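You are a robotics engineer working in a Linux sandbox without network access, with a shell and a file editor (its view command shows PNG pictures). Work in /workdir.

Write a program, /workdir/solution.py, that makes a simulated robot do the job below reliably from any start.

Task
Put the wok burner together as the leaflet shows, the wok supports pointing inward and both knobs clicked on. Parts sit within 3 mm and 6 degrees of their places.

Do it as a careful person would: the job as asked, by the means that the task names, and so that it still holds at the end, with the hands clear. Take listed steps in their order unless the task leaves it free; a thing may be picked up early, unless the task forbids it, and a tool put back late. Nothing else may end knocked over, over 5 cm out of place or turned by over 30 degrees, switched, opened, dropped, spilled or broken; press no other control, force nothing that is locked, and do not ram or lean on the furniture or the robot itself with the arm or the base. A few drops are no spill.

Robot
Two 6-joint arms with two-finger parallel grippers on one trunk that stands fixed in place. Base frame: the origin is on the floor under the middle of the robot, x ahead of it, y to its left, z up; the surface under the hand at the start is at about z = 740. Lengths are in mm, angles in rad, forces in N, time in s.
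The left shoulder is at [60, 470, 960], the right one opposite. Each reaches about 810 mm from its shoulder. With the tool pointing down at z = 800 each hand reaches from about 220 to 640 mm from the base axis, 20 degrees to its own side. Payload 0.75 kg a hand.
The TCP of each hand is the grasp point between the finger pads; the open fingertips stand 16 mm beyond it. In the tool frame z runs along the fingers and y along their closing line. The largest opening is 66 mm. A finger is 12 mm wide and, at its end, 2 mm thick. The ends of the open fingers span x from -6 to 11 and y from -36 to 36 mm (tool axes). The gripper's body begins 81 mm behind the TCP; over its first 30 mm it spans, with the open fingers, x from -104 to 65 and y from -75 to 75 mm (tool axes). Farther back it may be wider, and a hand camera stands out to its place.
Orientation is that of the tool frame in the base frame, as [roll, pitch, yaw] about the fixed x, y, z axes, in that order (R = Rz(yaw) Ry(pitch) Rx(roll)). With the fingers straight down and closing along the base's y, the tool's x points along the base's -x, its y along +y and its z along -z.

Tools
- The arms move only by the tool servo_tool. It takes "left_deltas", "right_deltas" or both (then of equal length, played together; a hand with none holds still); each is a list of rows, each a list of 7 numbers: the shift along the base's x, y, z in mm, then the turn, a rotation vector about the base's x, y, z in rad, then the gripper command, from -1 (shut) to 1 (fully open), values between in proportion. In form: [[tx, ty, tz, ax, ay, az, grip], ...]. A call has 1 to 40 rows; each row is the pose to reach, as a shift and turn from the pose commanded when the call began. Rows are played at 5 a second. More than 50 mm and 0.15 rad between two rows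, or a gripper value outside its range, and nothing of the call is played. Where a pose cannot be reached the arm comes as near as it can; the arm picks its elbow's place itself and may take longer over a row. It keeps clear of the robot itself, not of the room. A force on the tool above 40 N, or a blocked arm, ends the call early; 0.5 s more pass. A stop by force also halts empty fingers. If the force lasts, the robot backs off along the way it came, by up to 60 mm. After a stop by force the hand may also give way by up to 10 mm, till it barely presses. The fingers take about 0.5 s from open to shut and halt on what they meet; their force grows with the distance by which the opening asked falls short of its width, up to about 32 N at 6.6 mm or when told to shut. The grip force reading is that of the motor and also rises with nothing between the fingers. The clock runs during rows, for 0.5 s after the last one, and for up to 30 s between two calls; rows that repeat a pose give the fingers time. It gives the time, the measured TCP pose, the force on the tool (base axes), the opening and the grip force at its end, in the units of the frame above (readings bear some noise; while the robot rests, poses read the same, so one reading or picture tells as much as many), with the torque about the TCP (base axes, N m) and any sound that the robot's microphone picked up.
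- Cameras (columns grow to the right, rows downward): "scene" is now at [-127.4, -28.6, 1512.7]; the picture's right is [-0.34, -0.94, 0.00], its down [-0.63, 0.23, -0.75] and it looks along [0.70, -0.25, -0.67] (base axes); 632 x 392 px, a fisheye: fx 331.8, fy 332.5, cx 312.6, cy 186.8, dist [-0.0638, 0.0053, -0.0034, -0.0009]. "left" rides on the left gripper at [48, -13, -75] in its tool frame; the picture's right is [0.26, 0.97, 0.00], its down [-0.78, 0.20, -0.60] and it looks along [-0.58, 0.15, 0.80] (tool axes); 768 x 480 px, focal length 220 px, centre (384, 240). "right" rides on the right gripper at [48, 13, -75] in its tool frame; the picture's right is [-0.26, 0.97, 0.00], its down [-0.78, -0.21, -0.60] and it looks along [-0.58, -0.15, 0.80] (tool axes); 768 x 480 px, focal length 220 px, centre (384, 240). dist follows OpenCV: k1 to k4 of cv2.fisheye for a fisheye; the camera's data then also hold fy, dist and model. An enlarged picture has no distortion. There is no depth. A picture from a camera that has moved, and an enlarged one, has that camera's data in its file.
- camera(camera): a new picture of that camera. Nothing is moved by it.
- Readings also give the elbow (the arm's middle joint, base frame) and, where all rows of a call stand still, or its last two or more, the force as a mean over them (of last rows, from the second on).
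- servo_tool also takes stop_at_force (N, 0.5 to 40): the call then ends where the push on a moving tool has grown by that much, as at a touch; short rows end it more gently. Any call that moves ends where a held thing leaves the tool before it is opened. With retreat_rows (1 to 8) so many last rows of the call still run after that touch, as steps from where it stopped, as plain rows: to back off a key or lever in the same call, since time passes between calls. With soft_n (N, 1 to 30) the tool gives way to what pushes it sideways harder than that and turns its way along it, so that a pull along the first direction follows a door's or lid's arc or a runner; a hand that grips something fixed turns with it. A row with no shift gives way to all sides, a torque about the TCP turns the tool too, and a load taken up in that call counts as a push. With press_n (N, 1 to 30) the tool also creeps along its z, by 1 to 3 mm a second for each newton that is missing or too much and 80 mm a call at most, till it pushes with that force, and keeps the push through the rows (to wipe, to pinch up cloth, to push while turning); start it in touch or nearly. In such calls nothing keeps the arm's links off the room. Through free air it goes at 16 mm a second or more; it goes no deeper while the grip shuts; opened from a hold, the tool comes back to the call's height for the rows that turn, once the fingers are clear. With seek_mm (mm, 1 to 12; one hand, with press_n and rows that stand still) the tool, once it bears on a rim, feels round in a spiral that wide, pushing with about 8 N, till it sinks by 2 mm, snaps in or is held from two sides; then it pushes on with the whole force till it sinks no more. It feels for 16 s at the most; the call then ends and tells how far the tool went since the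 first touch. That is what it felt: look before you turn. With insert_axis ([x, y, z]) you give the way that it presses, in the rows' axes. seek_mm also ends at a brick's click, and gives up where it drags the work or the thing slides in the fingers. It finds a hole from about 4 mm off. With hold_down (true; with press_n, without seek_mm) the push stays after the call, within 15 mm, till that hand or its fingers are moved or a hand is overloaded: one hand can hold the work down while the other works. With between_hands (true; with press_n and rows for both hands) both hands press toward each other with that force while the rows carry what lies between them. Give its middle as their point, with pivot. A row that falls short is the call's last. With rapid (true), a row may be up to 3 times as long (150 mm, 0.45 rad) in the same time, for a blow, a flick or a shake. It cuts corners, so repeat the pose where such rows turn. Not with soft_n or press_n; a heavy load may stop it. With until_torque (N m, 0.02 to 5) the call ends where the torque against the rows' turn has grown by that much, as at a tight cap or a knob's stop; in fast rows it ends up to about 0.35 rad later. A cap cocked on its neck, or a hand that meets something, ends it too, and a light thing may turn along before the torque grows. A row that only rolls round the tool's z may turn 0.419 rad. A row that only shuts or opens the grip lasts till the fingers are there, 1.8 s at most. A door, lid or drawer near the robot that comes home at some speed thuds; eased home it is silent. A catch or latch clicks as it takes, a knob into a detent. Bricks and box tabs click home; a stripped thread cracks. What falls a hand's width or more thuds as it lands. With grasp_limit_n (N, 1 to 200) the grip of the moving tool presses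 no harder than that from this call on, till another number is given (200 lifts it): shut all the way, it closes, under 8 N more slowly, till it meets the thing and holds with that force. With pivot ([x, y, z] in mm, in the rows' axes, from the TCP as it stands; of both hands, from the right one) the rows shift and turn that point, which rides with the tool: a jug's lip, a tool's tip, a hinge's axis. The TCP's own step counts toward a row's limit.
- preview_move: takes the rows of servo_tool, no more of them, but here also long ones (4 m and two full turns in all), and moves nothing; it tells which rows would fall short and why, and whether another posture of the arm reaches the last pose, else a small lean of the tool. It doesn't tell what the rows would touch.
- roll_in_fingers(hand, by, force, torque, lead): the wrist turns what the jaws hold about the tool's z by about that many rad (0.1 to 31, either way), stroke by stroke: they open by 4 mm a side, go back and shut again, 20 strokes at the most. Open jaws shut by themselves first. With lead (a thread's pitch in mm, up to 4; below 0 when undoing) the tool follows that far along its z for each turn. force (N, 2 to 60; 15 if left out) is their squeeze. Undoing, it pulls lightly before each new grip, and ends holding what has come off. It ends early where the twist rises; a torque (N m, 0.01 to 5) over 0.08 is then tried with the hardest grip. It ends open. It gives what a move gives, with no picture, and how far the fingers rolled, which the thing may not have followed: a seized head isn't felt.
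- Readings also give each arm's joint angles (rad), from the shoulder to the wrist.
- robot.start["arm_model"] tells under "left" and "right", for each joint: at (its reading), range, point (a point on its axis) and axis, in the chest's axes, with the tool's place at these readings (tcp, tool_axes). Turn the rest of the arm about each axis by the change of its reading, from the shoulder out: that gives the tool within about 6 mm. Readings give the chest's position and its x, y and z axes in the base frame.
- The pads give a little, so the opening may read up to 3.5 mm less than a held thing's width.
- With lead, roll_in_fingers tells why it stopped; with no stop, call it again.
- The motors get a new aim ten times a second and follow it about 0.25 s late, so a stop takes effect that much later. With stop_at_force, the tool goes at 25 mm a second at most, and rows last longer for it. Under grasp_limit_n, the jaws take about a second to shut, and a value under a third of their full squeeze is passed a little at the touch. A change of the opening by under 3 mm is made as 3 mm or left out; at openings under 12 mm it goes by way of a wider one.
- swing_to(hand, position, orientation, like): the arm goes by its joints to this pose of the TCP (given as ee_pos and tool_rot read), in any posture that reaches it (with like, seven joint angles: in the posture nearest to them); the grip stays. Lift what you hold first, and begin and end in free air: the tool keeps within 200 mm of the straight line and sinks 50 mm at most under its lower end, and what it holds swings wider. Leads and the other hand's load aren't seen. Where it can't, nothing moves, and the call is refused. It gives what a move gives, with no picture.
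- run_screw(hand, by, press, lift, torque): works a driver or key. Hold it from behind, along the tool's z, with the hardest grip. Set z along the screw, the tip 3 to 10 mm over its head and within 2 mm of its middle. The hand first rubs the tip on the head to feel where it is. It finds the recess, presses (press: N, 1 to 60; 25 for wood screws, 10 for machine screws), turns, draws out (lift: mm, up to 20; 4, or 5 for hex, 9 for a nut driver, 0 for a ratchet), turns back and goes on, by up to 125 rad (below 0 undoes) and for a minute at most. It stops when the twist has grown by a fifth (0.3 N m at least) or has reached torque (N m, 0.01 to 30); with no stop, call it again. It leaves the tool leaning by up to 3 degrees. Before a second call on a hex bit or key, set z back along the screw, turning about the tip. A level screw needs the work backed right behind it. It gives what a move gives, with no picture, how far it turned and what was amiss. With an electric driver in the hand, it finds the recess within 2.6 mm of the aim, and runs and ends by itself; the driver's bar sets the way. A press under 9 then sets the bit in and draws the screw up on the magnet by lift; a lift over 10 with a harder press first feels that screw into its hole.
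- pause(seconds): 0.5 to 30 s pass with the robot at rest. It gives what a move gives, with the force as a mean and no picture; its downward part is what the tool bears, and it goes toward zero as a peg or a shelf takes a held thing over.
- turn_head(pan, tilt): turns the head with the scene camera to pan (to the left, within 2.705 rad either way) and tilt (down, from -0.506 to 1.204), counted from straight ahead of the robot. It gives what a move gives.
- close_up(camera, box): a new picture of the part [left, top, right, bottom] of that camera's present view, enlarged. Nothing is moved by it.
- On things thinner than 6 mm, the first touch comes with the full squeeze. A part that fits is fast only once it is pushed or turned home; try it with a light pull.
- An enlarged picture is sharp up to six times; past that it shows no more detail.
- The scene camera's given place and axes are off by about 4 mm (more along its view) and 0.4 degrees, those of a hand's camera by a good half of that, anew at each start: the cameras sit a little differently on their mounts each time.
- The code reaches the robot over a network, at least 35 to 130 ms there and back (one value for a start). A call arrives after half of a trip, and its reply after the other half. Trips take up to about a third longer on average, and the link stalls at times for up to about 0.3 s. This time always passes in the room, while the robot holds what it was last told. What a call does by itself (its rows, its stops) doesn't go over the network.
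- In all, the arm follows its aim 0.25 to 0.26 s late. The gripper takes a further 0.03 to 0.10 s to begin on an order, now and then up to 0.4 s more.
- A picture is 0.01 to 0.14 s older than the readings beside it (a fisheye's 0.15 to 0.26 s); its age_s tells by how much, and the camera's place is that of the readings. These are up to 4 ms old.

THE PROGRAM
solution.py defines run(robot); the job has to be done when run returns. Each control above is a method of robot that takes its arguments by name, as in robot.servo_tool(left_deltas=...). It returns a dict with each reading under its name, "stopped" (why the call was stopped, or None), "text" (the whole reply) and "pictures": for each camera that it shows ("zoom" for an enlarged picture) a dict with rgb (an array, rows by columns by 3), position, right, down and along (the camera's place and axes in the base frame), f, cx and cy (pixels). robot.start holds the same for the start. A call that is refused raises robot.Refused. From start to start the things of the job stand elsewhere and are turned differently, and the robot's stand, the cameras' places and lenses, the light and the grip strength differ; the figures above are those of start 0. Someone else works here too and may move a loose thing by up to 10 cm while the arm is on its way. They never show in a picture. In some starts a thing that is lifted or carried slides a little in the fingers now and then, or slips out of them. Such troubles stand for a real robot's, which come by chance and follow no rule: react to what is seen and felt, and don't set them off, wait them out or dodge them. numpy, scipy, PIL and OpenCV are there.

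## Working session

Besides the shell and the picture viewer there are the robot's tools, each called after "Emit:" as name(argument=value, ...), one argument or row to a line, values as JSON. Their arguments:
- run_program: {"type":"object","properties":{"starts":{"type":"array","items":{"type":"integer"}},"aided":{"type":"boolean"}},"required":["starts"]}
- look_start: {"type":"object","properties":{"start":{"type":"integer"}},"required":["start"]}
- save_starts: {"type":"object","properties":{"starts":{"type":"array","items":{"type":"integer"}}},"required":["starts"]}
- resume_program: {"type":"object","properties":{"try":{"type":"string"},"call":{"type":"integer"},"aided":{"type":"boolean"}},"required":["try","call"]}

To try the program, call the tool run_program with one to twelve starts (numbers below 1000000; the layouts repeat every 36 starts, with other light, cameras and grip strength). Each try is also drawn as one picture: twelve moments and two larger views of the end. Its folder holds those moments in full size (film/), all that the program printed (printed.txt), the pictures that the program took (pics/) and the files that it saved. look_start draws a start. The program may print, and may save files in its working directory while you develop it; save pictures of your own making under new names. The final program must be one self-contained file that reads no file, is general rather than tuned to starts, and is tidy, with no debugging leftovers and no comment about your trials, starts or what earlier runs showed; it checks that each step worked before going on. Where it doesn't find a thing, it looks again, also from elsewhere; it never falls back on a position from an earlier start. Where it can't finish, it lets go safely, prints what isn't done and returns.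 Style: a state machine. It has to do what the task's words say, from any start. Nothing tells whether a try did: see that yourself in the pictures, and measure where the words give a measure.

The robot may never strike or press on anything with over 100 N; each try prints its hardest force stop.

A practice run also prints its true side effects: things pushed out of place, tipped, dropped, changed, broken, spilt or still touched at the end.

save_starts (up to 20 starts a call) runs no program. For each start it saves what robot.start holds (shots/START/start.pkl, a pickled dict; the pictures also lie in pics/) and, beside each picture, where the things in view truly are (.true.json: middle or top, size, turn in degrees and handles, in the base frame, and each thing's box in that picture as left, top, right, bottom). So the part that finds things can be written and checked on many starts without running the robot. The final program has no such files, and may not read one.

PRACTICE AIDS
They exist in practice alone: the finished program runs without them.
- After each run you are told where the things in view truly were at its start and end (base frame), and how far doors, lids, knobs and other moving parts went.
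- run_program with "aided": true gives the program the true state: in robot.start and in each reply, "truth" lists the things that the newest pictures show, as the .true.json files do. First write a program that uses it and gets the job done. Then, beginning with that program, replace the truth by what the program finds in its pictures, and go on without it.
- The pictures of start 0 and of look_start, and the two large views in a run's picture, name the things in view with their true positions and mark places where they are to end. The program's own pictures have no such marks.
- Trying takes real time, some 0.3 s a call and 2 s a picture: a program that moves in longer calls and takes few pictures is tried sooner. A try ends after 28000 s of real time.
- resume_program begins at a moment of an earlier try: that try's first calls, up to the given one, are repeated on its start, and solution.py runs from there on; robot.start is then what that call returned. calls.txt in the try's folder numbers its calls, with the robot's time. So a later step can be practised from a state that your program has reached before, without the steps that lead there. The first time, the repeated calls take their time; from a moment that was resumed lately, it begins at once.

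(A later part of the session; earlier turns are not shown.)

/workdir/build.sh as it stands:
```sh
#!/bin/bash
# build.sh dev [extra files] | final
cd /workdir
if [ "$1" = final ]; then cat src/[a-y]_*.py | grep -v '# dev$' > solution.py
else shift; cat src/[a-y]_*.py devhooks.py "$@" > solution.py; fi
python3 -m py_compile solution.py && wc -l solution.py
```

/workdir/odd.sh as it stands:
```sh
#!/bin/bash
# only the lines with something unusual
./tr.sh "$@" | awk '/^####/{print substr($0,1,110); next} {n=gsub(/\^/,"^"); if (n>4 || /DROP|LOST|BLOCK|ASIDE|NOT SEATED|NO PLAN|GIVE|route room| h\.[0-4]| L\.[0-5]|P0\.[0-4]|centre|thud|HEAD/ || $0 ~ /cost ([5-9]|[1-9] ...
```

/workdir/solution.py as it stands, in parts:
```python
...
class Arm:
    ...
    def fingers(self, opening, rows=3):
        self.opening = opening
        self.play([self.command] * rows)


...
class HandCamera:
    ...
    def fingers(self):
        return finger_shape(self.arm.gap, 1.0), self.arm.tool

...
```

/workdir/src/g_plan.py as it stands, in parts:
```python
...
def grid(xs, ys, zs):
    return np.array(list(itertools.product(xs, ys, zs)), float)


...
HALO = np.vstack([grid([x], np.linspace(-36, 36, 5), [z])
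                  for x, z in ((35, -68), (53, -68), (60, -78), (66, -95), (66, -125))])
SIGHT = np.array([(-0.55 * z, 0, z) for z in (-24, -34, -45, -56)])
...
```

```bash
cd /workdir && ./build.sh final >/dev/null; sed -n '1092,1098p;1181,1187p' solution.py; cat src/g_plan.py
```

```text
# image), on a halo that the camera likes to have clear round it, and on its line of sight.
BODY = np.vstack([grid((-18, 0, 18), np.linspace(-75, 75, 11), [-78]), grid([35], (-25, 0, 25), (-95, -122, -150)),
                  grid(np.linspace(-104, -30, 6), np.linspace(-40, 40, 5), [-90]), grid([0], (-75, 75), (-115, -150)),
                  grid([-112], (-40, 40), (-115, -150)), grid((-45, 45), (-45, 45), (-190, -240))])
CAMERA = np.vstack([grid([x], (-3, 5, 14, 22), [z]) for x, z in ((30, -82), (42, -73), (54, -66), (65, -80), (60, -90))])
HALO = np.vstack([grid([x], np.linspace(-36, 36, 5), [z])
                  for x, z in ((35, -68), (53, -68), (60, -78), (66, -95), (66, -125))])
    cost = np.maximum(arm.strain(poses), arm.strain(shifted(poses, UP * 50)))
    fingers = finger_points(opening)
    body = np.vstack([fingers[fingers[:, 2] < -40], BODY, CAMERA * [1, 1 if arm.side == "right" else -1, 1]])
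    needs = ((fingers[fingers[:, 2] > -40], 2, (np.inf, 10, 0, 1.5, 0.5)),
             (body, (-1, 2, 4, 5, 6), (np.inf, 8, 4, 2.5, 1)), (HALO, 2, (0, 0, 0, 3, 1.5)), (SIGHT, 2, (0, 4, 0, 0.5, 0)))
    for points, headroom, fines in needs:             # the headroom that each margin asks for, and the fine for less
        free = np.isfinite(cost)


# ---------------------------------------------------------------- planning

HEADINGS = np.arange(72) * 5 * DEG
LEANS = np.r_[-20:20:5, 20:61:2.5] * DEG
PINCH = np.array([2.5, 0.0, 7.0])       # about where the pads touch a part, in tool axes
HOVER = 45.0                            # how high above a grip the hand first looks
TABLE_EDGE = -208.0                     # seen from the frame


def grid(xs, ys, zs):
    return np.array(list(itertools.product(xs, ys, zs)), float)


# In tool axes: points on the skin of the gripper's body and of the right hand's camera (the left one is its mirror
# image), on a halo that the camera likes to have clear round it, and on its line of sight.
BODY = np.vstack([grid((-18, 0, 18), np.linspace(-75, 75, 11), [-78]), grid([35], (-25, 0, 25), (-95, -122, -150)),
                  grid(np.linspace(-104, -30, 6), np.linspace(-40, 40, 5), [-90]), grid([0], (-75, 75), (-115, -150)),
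                  grid([-112], (-40, 40), (-115, -150)), grid((-45, 45), (-45, 45), (-190, -240))])
CAMERA = np.vstack([grid([x], (-3, 5, 14, 22), [z]) for x, z in ((30, -82), (42, -73), (54, -66), (65, -80), (60, -90))])
HALO = np.vstack([grid([x], np.linspace(-36, 36, 5), [z])
                  for x, z in ((35, -68), (53, -68), (60, -78), (66, -95), (66, -125))])
SIGHT = np.array([(-0.55 * z, 0, z) for z in (-24, -34, -45, -56)])


def finger_points(opening):
    """Points on the skin of the fingers, and on what their roots sweep as they shut."""
    rows = []
    for z in (16, 11, 6, 0, -7, -15, -24, -34, -45, -51, -58, -68):
        share = min((16 - z) / 61, 1.0)
        back, front = -2 - 20 * share - 4 * (z < -50), 9.5 + 13 * share + 8.5 * (-60 < z < -50) + 3 * (z == -45)
        across = opening / 2 + np.linspace(-6 * (z < -20), 2 + 22 * share, 3 + (z < -20))
        rows.append(grid(np.linspace(back, front, 3), np.r_[across, -across], [z]))
    return np.vstack(rows)


def gripper_points(opening):
    return np.vstack([finger_points(opening), BODY, HALO])


class Relief:
    """The heights of the table and of what stands on it."""

    def __init__(self, things, cell=2.0, corner=(60, -800), size=(940, 1500), margins=(0, 2, 4, 6, 10)):
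        self.cell, self.corner = cell, np.array(corner, float)
        heights = np.full((int(size[0] / cell), int(size[1] / cell)), TABLE, np.float32)
        for thing in things:
            reach = max(thing.kind.radius, thing.kind.height) + 10
            low, high = self.cells(thing.pose[:2, 3] + [[-reach], [reach]], heights.shape)
            patch = heights[low[0]:high[0], low[1]:high[1]]
            patch[:] = np.maximum(patch, self.tops(thing, tuple(low), tuple(high)))
        discs = [cv2.getStructuringElement(cv2.MORPH_ELLIPSE, (2 * int(m / cell) + 1,) * 2) for m in margins]
        self.layers = [cv2.dilate(heights, disc) for disc in discs]

    def cells(self, places, shape):
        return np.clip(np.rint((places - self.corner) / self.cell).astype(int), 0, np.array(shape) - 1)

    def tops(self, thing, low, high):
        key = thing.pose.tobytes(), self.cell, low, high
        if thing.drawn[0] != key:
            xy = np.moveaxis(np.mgrid[low[0]:high[0], low[1]:high[1]], 0, -1) * self.cell + self.corner
            eye, back = thing.pose[:3, 3] + UP * 1e5, inv(thing.pose)
            feet = np.c_[xy.reshape(-1, 2), np.full(xy.size // 2, TABLE)]
            hits = np.minimum(thing.kind.shape.first_hit(apply(back, eye), apply(back, feet)), 1)
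            thing.drawn = key, (eye[2] + hits * (TABLE - eye[2])).reshape(xy.shape[:2])
        return thing.drawn[1]

    def headroom(self, points):
        """For each margin, how far the lowest of each row of points stays above everything."""
        i, j = np.moveaxis(self.cells(points[..., :2], self.layers[0].shape), -1, 0)
        return [(points[..., 2] - layer[i, j]).min(-1) for layer in self.layers]


def spread_points(poses, points):
    return points @ np.swapaxes(poses[..., :3, :3], -1, -2) + poses[..., None, :3, 3]


@functools.lru_cache(maxsize=None)
def grasps(kind):
    """Tool poses in the part's frame and their costs: a row for each lean, hold and side, a column for each heading."""
    rows, costs = [], []
    for (height, pad), side, lean in itertools.product(kind.holds, (-1, 1) if kind.wall else (0,), LEANS):
        G = np.tile(np.eye(4), (len(HEADINGS), 1, 1))
        G[:, :3, :3] = tool_turn(HEADINGS, lean, -side * kind.slant)
        G[:, :3, 3] = spin(HEADINGS, 2)[..., 1] * side * kind.wall + UP * height - G[:, :3, :3] @ [PINCH[0], 0, pad]
        rows.append(G)
        costs.append(((lean - 10 * DEG) / (28 * DEG)) ** 2 + (0, 0.8, 4)[kind.holds.index((height, pad))])
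    G, cost = np.array(rows), np.tile(np.array(costs)[:, None], len(HEADINGS))
    if kind.turns:
        own = Relief([Thing(kind, upright(0, 0, TABLE))], 0.5, (-100, -100), (200, 200), (0.5, 3))
        touch, near = own.headroom(spread_points(G, gripper_points(kind.width + 5)) + UP * TABLE)
        cost = np.where(touch > 0.5, cost + 0.9 * (near < 0.5), np.inf)
    return G, cost


def platform_cost(arm, poses, points):
    """The robot keeps clear of its platform by where it reads its gripper to be, and bearing down takes that lower."""
    x, _, z = np.moveaxis(spread_points(arm.chain.forward(arm.solve(poses)), points[points[:, 2] < -60]), -1, 0)
    gap = np.hypot(np.maximum(x - PLATFORM_FRONT, 0), np.maximum(z - 10 - TABLE - PLATFORM_TOP, 0)).min(-1)
    return np.where(gap > 4, 6 * ramp(gap, 22, 8) ** 2, np.inf)


def toil(arm, poses, relief, opening):
    """The cost of having the tool at each pose, and of getting there from above."""
    cost = np.maximum(arm.strain(poses), arm.strain(shifted(poses, UP * 50)))
    fingers = finger_points(opening)
    body = np.vstack([fingers[fingers[:, 2] < -40], BODY, CAMERA * [1, 1 if arm.side == "right" else -1, 1]])
    needs = ((fingers[fingers[:, 2] > -40], 2, (np.inf, 10, 0, 1.5, 0.5)),
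             (body, (-1, 2, 4, 5, 6), (np.inf, 8, 4, 2.5, 1)), (HALO, 2, (0, 0, 0, 3, 1.5)), (SIGHT, 2, (0, 4, 0, 0.5, 0)))
    for points, headroom, fines in needs:             # the headroom that each margin asks for, and the fine for less
        free = np.isfinite(cost)
        cramped = np.array(relief.headroom(spread_points(poses[free], points))).T < headroom
        cost[free] += np.where(cramped, fines, 0).sum(1)
    close = np.isfinite(cost) & (poses[..., 0, 3] < PLATFORM_FRONT + 250)
    cost[close] += platform_cost(arm, poses[close], gripper_points(opening))
    return cost


def openings(kind):
    """How wide the fingers are to take the part, and to let it go."""
    return (kind.width + 12,) * 2 if kind.wall else (kind.width + 20, kind.width + 7)


def taking_costs(arm, kind, T, relief):
    G, cost = grasps(kind)
    return cost + toil(arm, T @ G, relief, openings(kind)[0]) + arm.overload(T @ G, kind.weight)


def putting_costs(arm, kind, T, relief):
    """For each grasp, the least cost of putting the part at T in any turn that looks the same."""
    poses = T @ grasps(kind)[0]
    cost = toil(arm, poses, relief, openings(kind)[1]) + 0.25 * arm.overload(poses, kind.weight)
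    if kind is RING:                      # a lean brings the camera down to its rim
        cost += 9 * ramp(np.arccos(-poses[..., 2, 2]), 18 * DEG, 42 * DEG) ** 2
    repeats = kind.turns or len(HEADINGS)
    return np.tile(cost.reshape(len(cost), repeats, -1).min(1), repeats)


@dataclasses.dataclass
class Plan:
    cost: float
    grasp: np.ndarray             # the tool's pose in the part's frame
    arm: Arm
    part: Thing
    seat: int = None              # where the part goes: onto this seat, or else
    spot: np.ndarray = None       # to this pose on the table, to be taken anew
    landing: np.ndarray = None    # the pose into which it tips from there, if it is being stood up
    swivel: float = 0.0           # or the angle through which it is pushed round where it stands


def easiest(plans):
    return min(plans, key=lambda plan: plan.cost, default=Plan(np.inf, None, None, None))


def cheapest(kind, costs):
    index = np.unravel_index(costs.argmin(), costs.shape)
    return float(costs[index]), grasps(kind)[0][index]


def least_taking_cost(arms, kind, T, relief):
    return min(taking_costs(arm, kind, T, relief).min() for arm in arms)


def direct_plans(arms, part, seats, relief):
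    kind, plans = part.kind, []
    for arm in arms:
        taking = taking_costs(arm, kind, part.pose, relief)
        for number, seat in seats.items():
            plans.append(Plan(*cheapest(kind, taking + putting_costs(arm, kind, seat, relief)), arm, part, number))
    return plans


def free_spots(frame, relief, room, inset):
    """Places on the table with so much room round them and so far from its edge, the nearest to the robot first."""
    spots = np.array([frame.pose @ pose((x, y, 0))
                      for x in np.arange(TABLE_EDGE + inset, 141, 20) for y in range(-420, 421, 20)])
    bare = cv2.distanceTransform((relief.layers[1] < TABLE + 0.5).astype(np.uint8), cv2.DIST_L2, 5) * relief.cell
    rooms = bare[tuple(relief.cells(spots[:, :2, 3], bare.shape).T)]
    return sorted(spots[rooms >= min(room, rooms.max() - 10)], key=lambda T: math.hypot(T[0, 3] - 250, T[1, 3]))


def some_of(items, count):
    """Up to count of the items: most of the first ones, and few of the last."""
    return [items[k] for k in np.unique((np.linspace(0, 1, count) ** 3 * len(items)).astype(int)) if k < len(items)]


def crowding(kind, spot, relief):
    """For each heading of a part at a spot, the cost of its standing near other things."""
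    poses = np.tile(spot, (len(HEADINGS), 1, 1))
    poses[:, :3, :3] = spot[:3, :3] @ spin(HEADINGS, 2)
    near, wide = relief.headroom(spread_points(poses, kind.shape.edges[::3, :3]))[-2:]
    return np.where(near > -1, 2.0 * (wide < -1), np.inf)


def relay_plan(arms, part, seats, frame, relief):
    """The best way to set the part down where, and so turned that, a hand can then bring it to a seat."""
    kind, (G, own) = part.kind, grasps(part.kind)
    taking = [taking_costs(arm, kind, part.pose, relief) for arm in arms]
    seating = [own + np.min([putting_costs(arm, kind, S, relief) for S in seats.values()], 0) for arm in arms]
    best, foot = Plan(np.inf, G[0, 0], arms[0], part), kind.wall or 16
    spots = [(spot, crowding(kind, spot, relief)) for spot in free_spots(frame, relief, foot + 12, min(foot + 12, 60))]
    for spot, crowded in some_of([pair for pair in spots if np.isfinite(pair[1]).any()], 60):
        there = [taking_costs(arm, kind, spot, relief) - np.minimum(own, 99) for arm in arms]
        for k in np.flatnonzero(np.isfinite(crowded if kind.turns else crowded[:1])):
            turned = [np.roll(cost, -k, axis=1) for cost in there]
            at_once = min((a + b).min() for a, b in zip(turned, seating))
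            by_a_third_grip = [(a + own).min() + b.min() + 3 for a, b in zip(turned, seating)]
            for arm, a, b, by_other_hand in zip(arms, taking, turned, by_a_third_grip[::-1]):
                cost, grasp = cheapest(kind, a + (b if kind.turns else b.min(1, keepdims=True)))
                cost += crowded[k] + min(at_once, by_other_hand)
                if cost < best.cost:
                    best = Plan(cost, grasp, arm, part, spot=spot @ upright(0, 0, 0, HEADINGS[k]))
    return best


def swivel_plan(arms, part, relief):
    """A push of the shut fingers on a support's arm, which turns that out of the way of a grip round the hub."""
    kind, plans, crowded = part.kind, [], crowding(part.kind, part.pose, relief)
    swerve, lean = (angles.ravel() for angles in np.meshgrid(np.arange(-60, 61, 5) * DEG, LEANS[LEANS >= 0]))
    for sense, count in itertools.product((-1, 1), (7, 10, 13)):
        G = pose(turn=tool_turn(swerve - sense * math.pi / 2, lean))
        G[:, :3, 3] = (-48, 14 * sense, 24) - G[:, :3, :3] @ [0, 0, 16]
        angle = sense * HEADINGS[count]
        after = least_taking_cost(arms, kind, part.pose @ upright(0, 0, 0, sense * HEADINGS[count - 1]), relief)
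        after += crowded[sense * np.arange(1, count)].max() + 2
        for arm in arms:
            ends = [toil(arm, part.pose @ upright(0, 0, 0, yaw) @ G, relief, 0) for yaw in (0, angle / 2, angle)]
            costs = np.max(ends, 0) + swerve ** 2 + lean ** 2 + after
            plans.append(Plan(float(costs.min()), G[costs.argmin()], arm, part, swivel=angle))
    return easiest(plans)


@functools.lru_cache(maxsize=None)
def odd_grasps(kind):
    """Fingertip grasps for a part that lies askew: a row for each heading and end, a column for each lean all round."""
    ends = (49,) if kind is HEAD else (kind.holds[1][0] - 1, 9)
    G = np.tile(np.eye(4), (len(kind.axes) * len(ends), len(HEADINGS), 1, 1))
    for row, (heading, height) in zip(G, itertools.product(kind.axes, ends)):
        row[:, :3, :3] = tool_turn(heading * DEG, HEADINGS)
        row[:, :3, 3] = UP * height - row[:, :3, :3] @ [PINCH[0], 0, 10]
    x, y, z = np.moveaxis(spread_points(np.linalg.inv(G), kind.shape.edges[:, :3]), -1, 0)
    share = np.minimum((16 - z) / 61, 1)
    beside = np.maximum(np.maximum(-1.5 - 19.7 * share - x, x - 8.4 - 13.6 * share), z - 16)
    swept = (np.abs(y) > kind.width / 2 + 1) & (np.abs(y) < openings(kind)[0] / 2 + 3 + 22 * share)
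    room = np.where(swept | (z < -60), beside, 10).min(-1)
    beyond = np.abs(G[..., 2, 3] + 16 * G[..., 2, 2] - kind.height / 2) > kind.height / 2 - 4
    return G, np.where(room > 1, 3 * ramp(room, 5, 1) + 3 * beyond, np.inf)


def odd_costs(arm, kind, poses, relief):
    """For each pose of the part, the cost of each odd grasp. The fingers have to close level."""
    G, costs = odd_grasps(kind)[0], []
    for batch in np.array_split(poses, len(poses) // 24 + 1):
        tools = batch[:, None, None] @ G
        lean = np.arctan2(-tools[..., 2, 0], -tools[..., 2, 2])
        level = (np.abs(tools[..., 2, 1]) < 0.06) & (lean > -38 * DEG) & (lean < 57 * DEG)
        costs.append(np.full(level.shape, np.inf))
        costs[-1][level] = (toil(arm, tools[level], relief, openings(kind)[0]) + arm.overload(tools[level], kind.weight)
                            + ((lean[level] - 8 * DEG) / (30 * DEG)) ** 2)
    return np.concatenate(costs)


def righting_plan(arms, part, frame, relief):
    """The first of at most three moves that stand a fallen part up. Each may leave it to tip the last bit by itself."""
    kind, (G, own) = part.kind, odd_grasps(part.kind)
    spots = some_of(free_spots(frame, relief, kind.radius + 40, 70), 16)
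    places = np.array([spot @ upright(0, 0, 0, yaw) @ rest
                       for rest in kind.rests for spot in spots for yaw in HEADINGS[::4]])
    slacks = np.arange(-1, 2) if kind is HEAD else np.arange(-5, 6)
    there = [odd_costs(arm, kind, shifted(places, UP * 5), relief) for arm in arms]
    left = np.where(places[:, 2, 2] > 0.98, np.linalg.norm(places[:, :3, 3] - part.middle, axis=1) / 400, np.inf)
    for _ in range(3):
        putting = [cost + left[:, None, None] for cost in there]
        onward = [np.array([np.roll(cost.min(0), -k, 1) + own + 0.08 * k * k + 4 for k in slacks]) for cost in putting]
        left = np.min([left] + [(cost + after.min(0)).min((1, 2)) for cost, after in zip(there, onward)], 0)
    count = kind.turns or len(HEADINGS)
    spins = np.array([upright(0, 0, 0, k * 2 * math.pi / count) for k in range(count)])
    totals = np.array([odd_costs(arm, kind, part.pose @ spins, relief)[:, None] + after
                       for arm, after in zip(arms, onward)])
    a, turn, slack, row, lean = np.unravel_index(totals.argmin(), totals.shape)
    last = (lean + slacks[slack]) % len(HEADINGS)
    landing, grasp = places[putting[a][:, row, last].argmin()], spins[turn] @ G[row, lean]
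    spot = landing @ G[row, last] @ inv(grasp)
    return Plan(float(totals.min()), grasp, arms[a], part, None, shifted(spot, UP * (TABLE - kind.heights(spot)[0])),
                landing @ inv(spins[turn]))


def easiest_turn(arm, kind, T, grasp, relief, count):
    """Of count turns of the part at T, the one in which the hand best lets it go, and its cost."""
    options = np.array([T @ upright(0, 0, 0, k * 2 * math.pi / count) for k in range(count)])
    costs = toil(arm, options @ grasp, relief, openings(kind)[1])
    return options[costs.argmin()], float(costs.min())


def unloading_spot(arm, kind, grasp, meant, spots, relief):
    """The best pose on the table for a part that is held askew: upright, or so nearly that it rights itself."""
    here, opening, options = (arm.tool @ inv(grasp))[:3, 3], openings(kind)[1], []
    for share in (0.0, 0.5, 1.0):
        tilted = pose(turn=rot(rotvec(meant @ inv(grasp)) * share))
        foot, tips = kind.heights(tilted)[0], apply(tilted @ grasp, gripper_points(opening))[:, 2].min() - 3
        places = np.array(spots)[:, None] @ pose(turn=spin(HEADINGS[::2], 2)) @ shifted(tilted, -UP * min(foot, tips))
        costs = toil(arm, places @ grasp, relief, opening) + np.linalg.norm(places[..., :3, 3] - here, axis=-1) / 200
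        costs += (angle_between(tilted[:3, 2], UP) / (8 * DEG)) ** 2 + max(foot - tips, 0) / 2
        options.append((costs.min(), places[np.unravel_index(costs.argmin(), costs.shape)]))
    return min(options, key=lambda option: option[0])


def route(arm, goal, relief, points):
    """Joint positions that lead up, and others across and down to the goal, with the points (tool axes) kept clear."""
    start, best = arm.tool, None
    for height in TABLE + np.array([60, 100, 130, 160, 190, 220, 260, 300, 340]):
        up, down = (arm.line(T, shifted(T, UP * max(height - T[2, 3], 0))) for T in (start, goal))
        a, b = up[-1], down[-1]
        for tucked in (0.0, 0.25, 0.5):
            via = np.minimum((a + b) / 2 + tucked * np.array([0, -1, 1, 0, 0, 0]), arm.chain.limits[:, 1] - 0.1)
            shares = np.linspace(0, 1, int(np.abs(b - a).max() / 0.03) + 3)[:, None]
            path = np.vstack([a + (via - a) * shares, via + (b - via) * shares])
            room = relief.headroom(spread_points(arm.tool_at(path), points))[-1].min()
            if best is None or room > best[0] + 3:
                best = room, (up, [via] + down[::-1])
            if room > 14:
                return best[1]
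    trace("route room", best[0])  # dev
    return best[1]
```

```bash
cd /workdir && python3 - <<'E'
import re
p='src/g_plan.py'
s=open(p).read()
a='''CAMERA = np.vstack([grid([x], (-3, 5, 14, 22), [z]) for x, z in ((30, -82), (42, -73), (54, -66), (65, -80), (60, -90))])
'''
b='''CAMERA = np.vstack([grid([x], (-3, 5, 14, 22), [z])
                    for x, z in ((30, -82), (42, -73), (54, -66), (65, -80), (60, -90))])
'''
assert a in s
s=s.replace(a,b)
a='''    needs = ((fingers[fingers[:, 2] > -40], 2, (np.inf, 10, 0, 1.5, 0.5)),
             (body, (-1, 2, 4, 5, 6), (np.inf, 8, 4, 2.5, 1)), (HALO, 2, (0, 0, 0, 3, 1.5)), (SIGHT, 2, (0, 4, 0, 0.5, 0)))
'''
b='''    needs = ((fingers[fingers[:, 2] > -40], 2, (np.inf, 10, 0, 1.5, 0.5)),
             (body, (-1, 2, 4, 5, 6), (np.inf, 8, 4, 2.5, 1)),
             (HALO, 2, (0, 0, 0, 3, 1.5)),
             (SIGHT, 2, (0, 4, 0, 0.5, 0)))
'''
assert a in s
s=s.replace(a,b)
open(p,'w').write(s)
E
./build.sh final; python3 chk.py; awk 'length>120{print FILENAME": "FNR": "length}' solution.py; ./build.sh dev
```

```text
2266 solution.py
stored never read []
undefined set()
long []
2360 solution.py
```

Emit:
run_program(
  starts=[388,390,383,387,373,376],
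)

```text
start 388: the program ran to its end; ended at 891 s after 511 calls; force stops 0; side effects: none; picture: runs/040_start388/film.png
truly, at the start (base frame, mm): enamel drip pan middle [555.0, -203.0, 749.0], turned -88.0 degrees; burner head middle [347.0, 246.0, 767.0], turned 124.0 degrees; small flame cap middle [353.0, -290.0, 752.0], turned 79.0 degrees; small flame cap middle [286.0, 10.0, 752.0], turned -22.0 degrees; small flame cap middle [287.0, 59.0, 752.0], turned 167.0 degrees; small flame cap middle [603.0, -59.0, 752.0], turned 58.0 degrees; small flame cap middle [521.0, -494.0, 752.0], turned 12.0 degrees; small flame cap middle [335.0, -189.0, 752.0], turned -105.0 degrees; large flame cap middle [370.0, -406.0, 752.0], turned -113.0 degrees; wind ring middle [541.0, 235.0, 770.0], turned -87.0 degrees; wok support middle [390.0, -209.0, 757.0], turned -76.0 degrees; wok support middle [549.0, -374.0, 757.0], turned -72.0 degrees; wok support middle [703.0, 328.0, 757.0], turned -164.0 degrees; wok support middle [562.0, 487.0, 757.0], turned -139.0 degrees; red valve knob middle [549.0, 409.0, 751.0], turned 178.0 degrees; black valve knob middle [405.0, 400.0, 751.0], turned -113.0 degrees
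truly, at the end (base frame, mm): enamel drip pan middle [456.0, 6.0, 773.0], turned -68.0 degrees; burner head middle [456.0, 4.0, 794.0], turned 31.0 degrees; small flame cap middle [456.0, -42.0, 818.0], turned 16.0 degrees; small flame cap middle [455.0, 51.0, 818.0], turned -55.0 degrees; small flame cap middle [416.0, -20.0, 818.0], turned 167.0 degrees; small flame cap middle [416.0, 27.0, 818.0], turned 74.0 degrees; small flame cap middle [496.0, -18.0, 818.0], turned 74.0 degrees; small flame cap middle [496.0, 28.0, 818.0], turned 156.0 degrees; large flame cap middle [456.0, 4.0, 818.0], turned -157.0 degrees; wind ring middle [457.0, 5.0, 794.0], turned -126.0 degrees; wok support middle [383.0, -68.0, 827.0], turned -135.0 degrees; wok support middle [528.0, -67.0, 827.0], turned -45.0 degrees; wok support middle [384.0, 78.0, 827.0], turned 135.0 degrees; wok support middle [528.0, 78.0, 827.0], turned 44.0 degrees; red valve knob middle [332.0, 39.0, 782.0], turned -167.0 degrees; black valve knob middle [332.0, -29.0, 782.0], turned 172.0 degrees

start 390: the program ran to its end; ended at 1081 s after 579 calls; force stops 0; side effects: none; picture: runs/040_start390/film.png
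truly, at the start (base frame, mm): enamel drip pan middle [571.0, -345.0, 749.0], turned -7.0 degrees; burner head middle [357.0, 141.0, 767.0], turned -68.0 degrees; small flame cap middle [447.0, -460.0, 752.0], turned 74.0 degrees; small flame cap middle [394.0, -529.0, 752.0], turned 30.0 degrees; small flame cap middle [316.0, -87.0, 752.0], turned -26.0 degrees; small flame cap middle [656.0, -137.0, 752.0], turned -74.0 degrees; small flame cap middle [322.0, -183.0, 752.0], turned -138.0 degrees; small flame cap middle [370.0, -373.0, 752.0], turned -89.0 degrees; large flame cap middle [381.0, -442.0, 752.0], turned -44.0 degrees; wind ring middle [532.0, 158.0, 770.0], turned -93.0 degrees; wok support middle [430.0, -272.0, 757.0], turned -134.0 degrees; wok support middle [712.0, -372.0, 757.0], turned 122.0 degrees; wok support middle [361.0, 257.0, 757.0], turned 17.0 degrees; wok support middle [361.0, 379.0, 757.0], turned -41.0 degrees; red valve knob middle [559.0, 332.0, 751.0], turned 2.0 degrees; black valve knob middle [651.0, 353.0, 751.0], turned -127.0 degrees
truly, at the end (base frame, mm): enamel drip pan middle [507.0, -95.0, 773.0], turned 31.0 degrees; burner head middle [506.0, -96.0, 794.0], turned -89.0 degrees; small flame cap middle [546.0, -118.0, 818.0], turned 55.0 degrees; small flame cap middle [466.0, -73.0, 818.0], turned -55.0 degrees; small flame cap middle [546.0, -72.0, 818.0], turned -85.0 degrees; small flame cap middle [466.0, -119.0, 818.0], turned -79.0 degrees; small flame cap middle [505.0, -50.0, 818.0], turned 143.0 degrees; small flame cap middle [507.0, -142.0, 818.0], turned -53.0 degrees; large flame cap middle [506.0, -95.0, 818.0], turned -114.0 degrees; wind ring middle [507.0, -96.0, 794.0], turned -84.0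 degrees; wok support middle [579.0, -168.0, 827.0], turned -45.0 degrees; wok support middle [433.0, -168.0, 827.0], turned -136.0 degrees; wok support middle [433.0, -22.0, 827.0], turned 135.0 degrees; wok support middle [579.0, -22.0, 827.0], turned 45.0 degrees; red valve knob middle [382.0, -61.0, 782.0], turned -57.0 degrees; black valve knob middle [382.0, -129.0, 782.0], turned 149.0 degrees

start 383: the program ran to its end; ended at 1184 s after 641 calls; force stops 0; side effects: none; picture: runs/040_start383/film.png
truly, at the start (base frame, mm): enamel drip pan middle [581.0, -356.0, 749.0], turned 173.0 degrees; burner head middle [500.0, 68.0, 767.0], turned -179.0 degrees; small flame cap middle [452.0, -360.0, 752.0], turned -104.0 degrees; small flame cap middle [419.0, -440.0, 752.0], turned 90.0 degrees; small flame cap middle [303.0, -456.0, 752.0], turned 121.0 degrees; small flame cap middle [546.0, -620.0, 752.0], turned 113.0 degrees; small flame cap middle [283.0, -183.0, 752.0], turned 96.0 degrees; small flame cap middle [475.0, -552.0, 752.0], turned -176.0 degrees; large flame cap middle [366.0, -444.0, 752.0], turned -149.0 degrees; wind ring middle [673.0, 200.0, 770.0], turned 82.0 degrees; wok support middle [343.0, -601.0, 757.0], turned 27.0 degrees; wok support middle [645.0, -516.0, 757.0], turned 67.0 degrees; wok support middle [349.0, 242.0, 757.0], turned -67.0 degrees; wok support middle [488.0, 223.0, 757.0], turned 25.0 degrees; red valve knob middle [614.0, -11.0, 751.0], turned 45.0 degrees; black valve knob middle [363.0, 63.0, 751.0], turned 69.0 degrees
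truly, at the end (base frame, mm): enamel drip pan middle [456.0, -144.0, 773.0], turned -156.0 degrees; burner head middle [457.0, -145.0, 794.0], turned 89.0 degrees; small flame cap middle [496.0, -168.0, 818.0], turned -121.0 degrees; small flame cap middle [457.0, -99.0, 818.0], turned 135.0 degrees; small flame cap middle [417.0, -168.0, 819.0], turned 155.0 degrees; small flame cap middle [496.0, -122.0, 818.0], turned -103.0 degrees; small flame cap middle [456.0, -191.0, 818.0], turned 126.0 degrees; small flame cap middle [417.0, -122.0, 819.0], turned -156.0 degrees; large flame cap middle [457.0, -145.0, 818.0], turned -114.0 degrees; wind ring middle [456.0, -145.0, 794.0], turned 34.0 degrees; wok support middle [384.0, -218.0, 827.0], turned -135.0 degrees; wok support middle [529.0, -72.0, 827.0], turned 45.0 degrees; wok support middle [528.0, -218.0, 827.0], turned -45.0 degrees; wok support middle [383.0, -72.0, 827.0], turned 134.0 degrees; red valve knob middle [332.0, -111.0, 782.0], turned -120.0 degrees; black valve knob middle [332.0, -179.0, 782.0], turned -5.0 degrees

start 387: the program ran to its end; ended at 1167 s after 656 calls; force stops 0; side effects: none; picture: runs/040_start387/film.png
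truly, at the start (base frame, mm): enamel drip pan middle [598.0, -363.0, 749.0], turned -87.0 degrees; burner head middle [422.0, 54.0, 767.0], turned -107.0 degrees; small flame cap middle [439.0, -362.0, 752.0], turned -161.0 degrees; small flame cap middle [400.0, -427.0, 752.0], turned -110.0 degrees; small flame cap middle [383.0, -530.0, 752.0], turned -134.0 degrees; small flame cap middle [668.0, -534.0, 752.0], turned -94.0 degrees; small flame cap middle [597.0, -484.0, 752.0], turned 133.0 degrees; small flame cap middle [446.0, -519.0, 752.0], turned 161.0 degrees; large flame cap middle [484.0, -582.0, 752.0], turned 46.0 degrees; wind ring middle [646.0, 139.0, 770.0], turned 0.0 degrees; wok support middle [596.0, -591.0, 757.0], turned -154.0 degrees; wok support middle [398.0, -614.0, 757.0], turned 89.0 degrees; wok support middle [712.0, 291.0, 757.0], turned 65.0 degrees; wok support middle [614.0, 299.0, 757.0], turned 44.0 degrees; red valve knob middle [457.0, 155.0, 751.0], turned 92.0 degrees; black valve knob middle [440.0, 227.0, 751.0], turned 110.0 degrees
truly, at the end (base frame, mm): enamel drip pan middle [556.0, -145.0, 773.0], turned -47.0 degrees; burner head middle [556.0, -145.0, 794.0], turned -150.0 degrees; small flame cap middle [596.0, -122.0, 818.0], turned -63.0 degrees; small flame cap middle [556.0, -191.0, 818.0], turned -140.0 degrees; small flame cap middle [517.0, -168.0, 818.0], turned -178.0 degrees; small flame cap middle [596.0, -169.0, 818.0], turned -81.0 degrees; small flame cap middle [516.0, -122.0, 818.0], turned 158.0 degrees; small flame cap middle [556.0, -100.0, 818.0], turned 161.0 degrees; large flame cap middle [556.0, -145.0, 818.0], turned 152.0 degrees; wind ring middle [555.0, -144.0, 794.0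], turned -61.0 degrees; wok support middle [629.0, -217.0, 827.0], turned -45.0 degrees; wok support middle [484.0, -72.0, 827.0], turned 135.0 degrees; wok support middle [484.0, -218.0, 827.0], turned -135.0 degrees; wok support middle [629.0, -72.0, 827.0], turned 45.0 degrees; red valve knob middle [432.0, -111.0, 782.0], turned -172.0 degrees; black valve knob middle [432.0, -179.0, 782.0], turned 65.0 degrees

start 373: the program ran to its end; ended at 1090 s after 622 calls; force stops 0; side effects: none; picture: runs/040_start373/film.png
truly, at the start (base frame, mm): enamel drip pan middle [641.0, -319.0, 749.0], turned -104.0 degrees; burner head middle [480.0, 120.0, 767.0], turned -81.0 degrees; small flame cap middle [496.0, -307.0, 752.0], turned 115.0 degrees; small flame cap middle [422.0, -411.0, 752.0], turned 37.0 degrees; small flame cap middle [482.0, -550.0, 752.0], turned -163.0 degrees; small flame cap middle [530.0, -455.0, 752.0], turned -141.0 degrees; small flame cap middle [406.0, -339.0, 752.0], turned -67.0 degrees; small flame cap middle [389.0, -530.0, 752.0], turned 156.0 degrees; large flame cap middle [417.0, -273.0, 752.0], turned 90.0 degrees; wind ring middle [649.0, 122.0, 770.0], turned -176.0 degrees; wok support middle [606.0, -496.0, 757.0], turned -26.0 degrees; wok support middle [735.0, -556.0, 757.0], turned 88.0 degrees; wok support middle [452.0, 356.0, 757.0], turned -111.0 degrees; wok support middle [367.0, 114.0, 757.0], turned 96.0 degrees; red valve knob middle [590.0, 363.0, 751.0], turned -31.0 degrees; black valve knob middle [475.0, 235.0, 751.0], turned -102.0 degrees
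truly, at the end (base frame, mm): enamel drip pan middle [557.0, -96.0, 773.0], turned -81.0 degrees; burner head middle [556.0, -96.0, 794.0], turned -150.0 degrees; small flame cap middle [595.0, -72.0, 818.0], turned 66.0 degrees; small flame cap middle [556.0, -142.0, 818.0], turned 13.0 degrees; small flame cap middle [555.0, -50.0, 818.0], turned -161.0 degrees; small flame cap middle [595.0, -118.0, 818.0], turned -146.0 degrees; small flame cap middle [515.0, -73.0, 818.0], turned -131.0 degrees; small flame cap middle [516.0, -119.0, 818.0], turned 152.0 degrees; large flame cap middle [555.0, -96.0, 818.0], turned 51.0 degrees; wind ring middle [556.0, -96.0, 794.0], turned 159.0 degrees; wok support middle [629.0, -168.0, 827.0], turned -44.0 degrees; wok support middle [483.0, -167.0, 827.0], turned -134.0 degrees; wok support middle [629.0, -22.0, 827.0], turned 45.0 degrees; wok support middle [483.0, -23.0, 827.0], turned 135.0 degrees; red valve knob middle [432.0, -61.0, 782.0], turned -3.0 degrees; black valve knob middle [432.0, -129.0, 782.0], turned -47.0 degrees

start 376: the program ran to its end; ended at 910 s after 562 calls; force stops 0; side effects: none; picture: runs/040_start376/film.png
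truly, at the start (base frame, mm): enamel drip pan middle [568.0, -321.0, 749.0], turned -90.0 degrees; burner head middle [394.0, 150.0, 767.0], turned -87.0 degrees; small flame cap middle [708.0, -254.0, 752.0], turned -91.0 degrees; small flame cap middle [414.0, -263.0, 752.0], turned -50.0 degrees; small flame cap middle [422.0, -375.0, 752.0], turned -113.0 degrees; small flame cap middle [369.0, -483.0, 752.0], turned 56.0 degrees; small flame cap middle [352.0, -273.0, 752.0], turned 111.0 degrees; small flame cap middle [678.0, -314.0, 752.0], turned -105.0 degrees; large flame cap middle [543.0, -583.0, 752.0], turned -35.0 degrees; wind ring middle [578.0, 155.0, 770.0], turned -105.0 degrees; wok support middle [462.0, -533.0, 757.0], turned 35.0 degrees; wok support middle [740.0, -448.0, 757.0], turned 119.0 degrees; wok support middle [728.0, 314.0, 757.0], turned -37.0 degrees; wok support middle [484.0, 391.0, 757.0], turned -94.0 degrees; red valve knob middle [411.0, 350.0, 751.0], turned 142.0 degrees; black valve knob middle [583.0, 325.0, 751.0], turned -123.0 degrees
truly, at the end (base frame, mm): enamel drip pan middle [507.0, -95.0, 773.0], turned -56.0 degrees; burner head middle [506.0, -95.0, 794.0], turned -151.0 degrees; small flame cap middle [467.0, -117.0, 818.0], turned -111.0 degrees; small flame cap middle [547.0, -73.0, 818.0], turned -101.0 degrees; small flame cap middle [507.0, -49.0, 818.0], turned -147.0 degrees; small flame cap middle [505.0, -140.0, 818.0], turned 111.0 degrees; small flame cap middle [467.0, -71.0, 818.0], turned 50.0 degrees; small flame cap middle [546.0, -118.0, 818.0], turned -121.0 degrees; large flame cap middle [506.0, -95.0, 818.0], turned 80.0 degrees; wind ring middle [506.0, -95.0, 794.0],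 turned -136.0 degrees; wok support middle [579.0, -22.0, 827.0], turned 45.0 degrees; wok support middle [434.0, -168.0, 827.0], turned -135.0 degrees; wok support middle [579.0, -168.0, 827.0], turned -45.0 degrees; wok support middle [433.0, -22.0, 827.0], turned 135.0 degrees; red valve knob middle [382.0, -61.0, 782.0], turned -137.0 degrees; black valve knob middle [382.0, -129.0, 782.0], turned -118.0 degrees
```

```bash
cd /workdir; W=520 ./odd.sh runs/040_* 2>&1 | head -120; cat tr.sh
```

```text
grep: runs/runs/040_start373/trace.txt: No such file or directory
grep: runs/runs/040_start376/trace.txt: No such file or directory
grep: runs/runs/040_start383/trace.txt: No such file or directory
grep: runs/runs/040_start387/trace.txt: No such file or directory
grep: runs/runs/040_start388/trace.txt: No such file or directory
grep: runs/runs/040_start390/trace.txt: No such file or directory
#### runs/040_start373
#### runs/040_start376
#### runs/040_start383
#### runs/040_start387
#### runs/040_start388
#### runs/040_start390
#!/bin/bash
# compact trace: one line per part
for r in "$@"; do echo; echo -n "#### $r"; grep -v -E "assembly|  frame|  head|  crown|sighting|^roll call|^lower |^at grasp|^push" runs/$r/trace.txt | sed -E 's/ +/ /g; s/\[ /[/g; s/ \]/]/g' | awk '
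/^==/{printf "\n%s", $0; next}
/^mount/{printf " m%s", $2; next}
/^calibrate/{printf " %s", $3; next}
/^look around/{printf " | around"; next}
/^look/{printf " L%s", $2; if($2<0.5) printf "%s",$NF; next}
/^ hold/{if($2<0.55) printf " h%s%s",$2,$NF; next}
/^recognise/{next}
/^carry/{printf " c%s", $3; next}
/^line up/{printf " ^"; next}
/^lowered/{printf " v%s,%s,%s", $2,$3,$4; next}
/^placed/{printf " P%s %s,%s,%s %s", $2,$3,$4,$5,$NF; next}
{printf " | %s", substr($0,1,200)}' | tr -d '[]' | sed 's/ spot None//; s/ 0\./ ./g; s/L0\./L./g; s/h0\./h./g'; done; echo
```

```bash
cd /workdir && W=560 ./odd.sh $(ls runs | grep ^040_) 2>&1 | head -120; grep -c vantage runs/040_*/trace.txt
```

```text
#### 040_start373 | frame .82 552.9 -92.3 .26 | leaflet .50 254.5 41.3 -8.39 #1 m0.99 .84 .81 m0.99 .91 .90
== large cap right 412.4 -269.8 seat 0 lean 22.50 cost .68 large cap swivel .00 height 17.23 heading 90.00 L.88 L.00#30 | LOST
== wind ring left 644.4 124.3 seat None spot 484. 107.3 lean 35.00 cost 15.40 wind ring swivel .00 height 46.54 heading 19.99 L.80 L.87 | set down 1.2 .5 .4
== wind ring right 484. 107.3 seat None spot 626.1 -352. lean 57.50 cost 11.57 wind ring swivel .00 height 47.39 heading 90.26 L.75
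== wind ring right 484.6 109.3 seat None spot 605.9 -312.1 lean 60.00 cost 12.65 wind ring swivel .00 height 47.50 heading 90.18 L.84 L.86 | BLOCKED descend not round the part
== wind ring right 483.3 107.3 seat None spot 626.1 -352. lean 55.00 cost 13.08 wind ring swivel .00 height 47.28 heading 89.97 L.82 L.89 | set down 1.2 -0.4 .6
== wind ring right 626.1 -352. seat 0 lean 10.00 cost .05 wind ring swivel .00 height 46.05 heading 25.27 L.72 L.80 c0.02 ^ ^ v1.,-1.2,1.1 | centre -0.1 -0.7 1. -0.00 P0.89 -0.3,-0.6,0.4 #115
== wok support left 438.5 334.9 seat None spot 412.3 27. lean 5.00 cost 11.00 wok support swivel .00 height 21.01 heading -106.13 L.95 L.95 | set down -0.4 .3 -1.
== wok support right 412.3 27. seat 0 lean 52.50 cost 7.64 wok support swivel .00 height 30.44 heading -9.73 L.93 L.94 c2.24 ^ ^ ^ v0.8,0.4,0.2 P1.00 .5,0.2,-0.8 #152
#### 040_start376 | frame .89 506.6 -99.6 .05 | leaflet .50 262.4 28.6 2.27 #1 m1.00 .87 .87 m0.98 .90 .90
== wind ring right 358.4 100.2 seat 0 lean 15.00 cost .22 wind ring swivel .00 height 46.10 heading 10.06 L.82 L.86 c0.00 ^ ^ v-0.5,1.4,0.8 | centre -0.4 1.5 .8 .00 | centre -1.1 .5 .6 -0.00 | centre -1.2 .3 .6 -0.00 | centre -0.2 .1 1.7 -0.00 P0.93 .,0.2,0.1 #100
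== wok support left 747.9 294.5 seat None spot 366.5 20.2 lean 37.50 cost 8.48 wok support swivel .00 height 31.17 heading -12.22 L.99 L.99 | set down .1 -1.8 -1.2
#### 040_start383 | frame .89 457.3 -144.1 -0.07 | leaflet .50 267.7 -30.2 1.57 #1 m1.00 .90 .88 m0.96 .88 .88
== burner head right 297.5 -23.9 seat 0 lean 10.00 cost .91 burner head swivel .00 height 53.46 heading 69.92 L.92 L.95 c0.00 | !! stopped in row 5 (right hand): the held thing left the tool | BLOCKED carry stopped in row 5 (right hand): the held thing left the tool | DROP OUT gap .00 | LOST
== burner head right 328.8 -61.3 seat None spot 580.5 -348.3 lean 25.00 cost 7.70 burner head swivel .00 height 51.72 heading -12.33 L.74 L.75 | set down -1.5 1.2 .7
== small cap right 305.2 -457.4 seat 0 lean 10.00 cost 1.04 small cap swivel .00 height 17.05 heading 5.00 L.78 L.75 c0.50 h.46#92 ^ h.50#93 ^ v-0.,-0.3,1.6 P0.73 .5,-0.3,0.1 #95
== wind ring left 678.5 202.8 seat None spot 489.6 55.8 lean 27.50 cost 6.99 wind ring swivel .00 height 46.34 heading -80.03 L.78 L.80 | set down 1.4 -1.3 -0.5
== wind ring right 489.6 55.8 seat 0 lean 25.00 cost 3.37 wind ring swivel .00 height 46.28 heading 109.91 L.78 L.83 c0.15 ^ ^ v1.2,1.3,0.7 | centre 1. 1.4 .3 -0.00 | centre .3 .8 .2 .00 P0.90 -0.2,0.4,0.3 #109
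== wok support left 515.5 236.6 seat 1 lean 20.00 cost 1.63 wok support swivel .00 height 21.18 heading -130.34 L.58 L.59 c0.12 ^ ^ v-0.5,0.,1.1 | centre . -0.5 . -0.73 P0.85 .3,-0.4,-0.3 #134
== red knob left 620. -9.7 seat None spot 317.6 16.1 lean 52.50 cost 18.66 red knob swivel .00 height 22.04 heading -35.00 L.86
== red knob left 616.8 -8.7 seat None spot 297.6 56.1 lean 50.00 cost 13.42 red knob swivel .00 height 18.57 heading -40.02 L.85 L.81 | set down . 1.6 -1.9
#### 040_start387 | frame .87 561.8 -148.7 .11 | leaflet .50 276.5 41.5 5.92 #1 m0.99 .87 .83 m1.00 .86 .87
== small cap right 408.5 -432.3 seat 5 lean 10.00 cost .53 small cap swivel .00 height 17.05 heading 95.00 L.87 L.81 c0.07 h.49#77 ^ ^ v0.5,0.,0.5 | true up 1.92 .62 .23 P0.76 -0.1,-0.3,0.3 #81
== wind ring left 651.9 136.4 seat None spot 533.4 51.3 lean 32.50 cost 15.81 wind ring swivel .00 height 46.47 heading -80.00 L.79 L.82 | set down .1 -1.2 -0.2
== wind ring right 533.4 51.3 seat None spot 594.3 -408.6 lean 45.00 cost 11.81 wind ring swivel .00 height 46.88 heading 75.10 L.76 L.80 | set down 1.2 1.9 .3
== wind ring right 594.3 -408.6 seat 0 lean 15.00 cost .04 wind ring swivel .00 height 46.10 heading .11 L.77 L.86 c0.00 ^ ^ v-0.2,1.2,0.9 | centre -1.1 1. .5 .00 | centre -1.2 .1 .4 -0.00 | centre -0.8 -0.1 .3 .00 P0.90 -0.9,-0.1,0.3 #108
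== wok support right 408. -596. seat 1 lean 15.00 cost 1.61 wok support swivel .00 height 21.10 heading 54.19 L.00#117 | LOST
== wok support right 381.5 -9. seat 0 lean 45.00 cost 4.41 wok support swivel .00 height 21.88 heading -14.90 L.99 L.97 c1.02 ^ ^ v1.2,-0.7,-0.4 | centre .9 -0.6 -0. .17 P0.98 .7,-0.6,-0.5 #143
== wok support left 728.3 310.6 seat None lean 40.00 cost 5.92 wok support swivel 50.00 height 29.29 heading -54.63 L.99 L1.00
== wok support left 728.7 307.1 seat None spot 381.7 -89. lean 40.00 cost 7.25 wok support swivel .00 height 21.70 heading -33.20 L.99 L1.00 | set down -0.5 .3 -2.8
#### 040_start388 | frame .83 455.7 4.4 -0.28 | leaflet .50 240.6 11. -2.85 #1 m0.99 .87 .90 m0.99 .90 .88
== small cap left 287.6 58.8 seat 5 lean 15.00 cost .92 small cap swivel .00 height 17.10 heading -45.00 L.88 L.77 h.46#64 c0.63 ^ ^ v-0.1,-0.6,0.2 P0.72 -0.1,-0.5,0.3 #69
== small cap left 286. 10.5 seat 3 lean 10.00 cost .17 small cap swivel .00 height 17.05 heading -20.00 L.86 L.78 h.46#72 c0.51 ^ ^ v0.,0.2,0.1 | true up 1.52 1.46 1.05 | true up 1.46 .63 .22 P0.75 -0.5,0.1,0.3 #79
== small cap right 599.7 -59.7 seat 4 lean 30.00 cost 22.01 small cap swivel .00 height 26.83 heading 25.00 L.93
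== small cap right 602.3 -60.1 seat 4 lean 27.50 cost 23.50 small cap swivel .00 height 26.94 heading 24.89 L.93 | vantage 12.61 38.2 34. 38. 42. 46. 50. 54. L.86 c0.04 ^ ^ v0.6,-0.2,0. P0.81 .4,-0.2,0.3 #88
#### 040_start390 | frame .82 501.5 -95.2 -0.41 | leaflet .50 220.4 66.2 -6.19 #1 m0.99 .82 .84 m0.99 .85 .88
== burner head left 355. 141.3 seat None spot 322.4 26.1 lean 10.00 cost 3.87 burner head swivel .00 height 53.46 heading -48.42 L.00#17 | LOST
== small cap right 361.7 -369.4 seat 4 lean .00 cost .46 small cap swivel .00 height 17.00 heading 20.00 L.78 L.79 c0.01 h.52#78 ^ ^ h.49#80 ^ h.52#81 ^ v0.2,-0.2,0.4 P0.69 .1,-0.2,0.3 #83
== small cap right 649.1 -137.4 seat 3 lean 25.00 cost 12.09 small cap swivel .00 height 24.63 heading 25.00 L.95
== small cap right 652.1 -137.1 seat 3 lean 27.50 cost 11.09 small cap swivel .00 height 24.55 heading 25.01 L.95 L.89 c0.45 ^ ^ v-0.4,-0.3,1.1 P0.73 -0.4,-0.4,0.2 #92
== wind ring right 354.9 105.8 seat 0 lean 15.00 cost .25 wind ring swivel .00 height 46.10 heading 4.59 L.83 L.87 c0.00 ^ ^ ^ v1.1,1.6,0.1 | centre 1.2 1.2 .1 .00 | centre .9 -0.1 .1 -0.00 P0.95 .6,-1.1,0.3 #107
== wok support left 380.6 362.7 seat None spot 383. 105.7 lean .00 cost 6.50 wok support swivel .00 height 21.00 heading -56.25 L.90 L.88 | set down .3 -0. .5
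runs/040_start373/trace.txt:0
runs/040_start376/trace.txt:0
runs/040_start383/trace.txt:0
runs/040_start387/trace.txt:0
runs/040_start388/trace.txt:1
runs/040_start390/trace.txt:0
```

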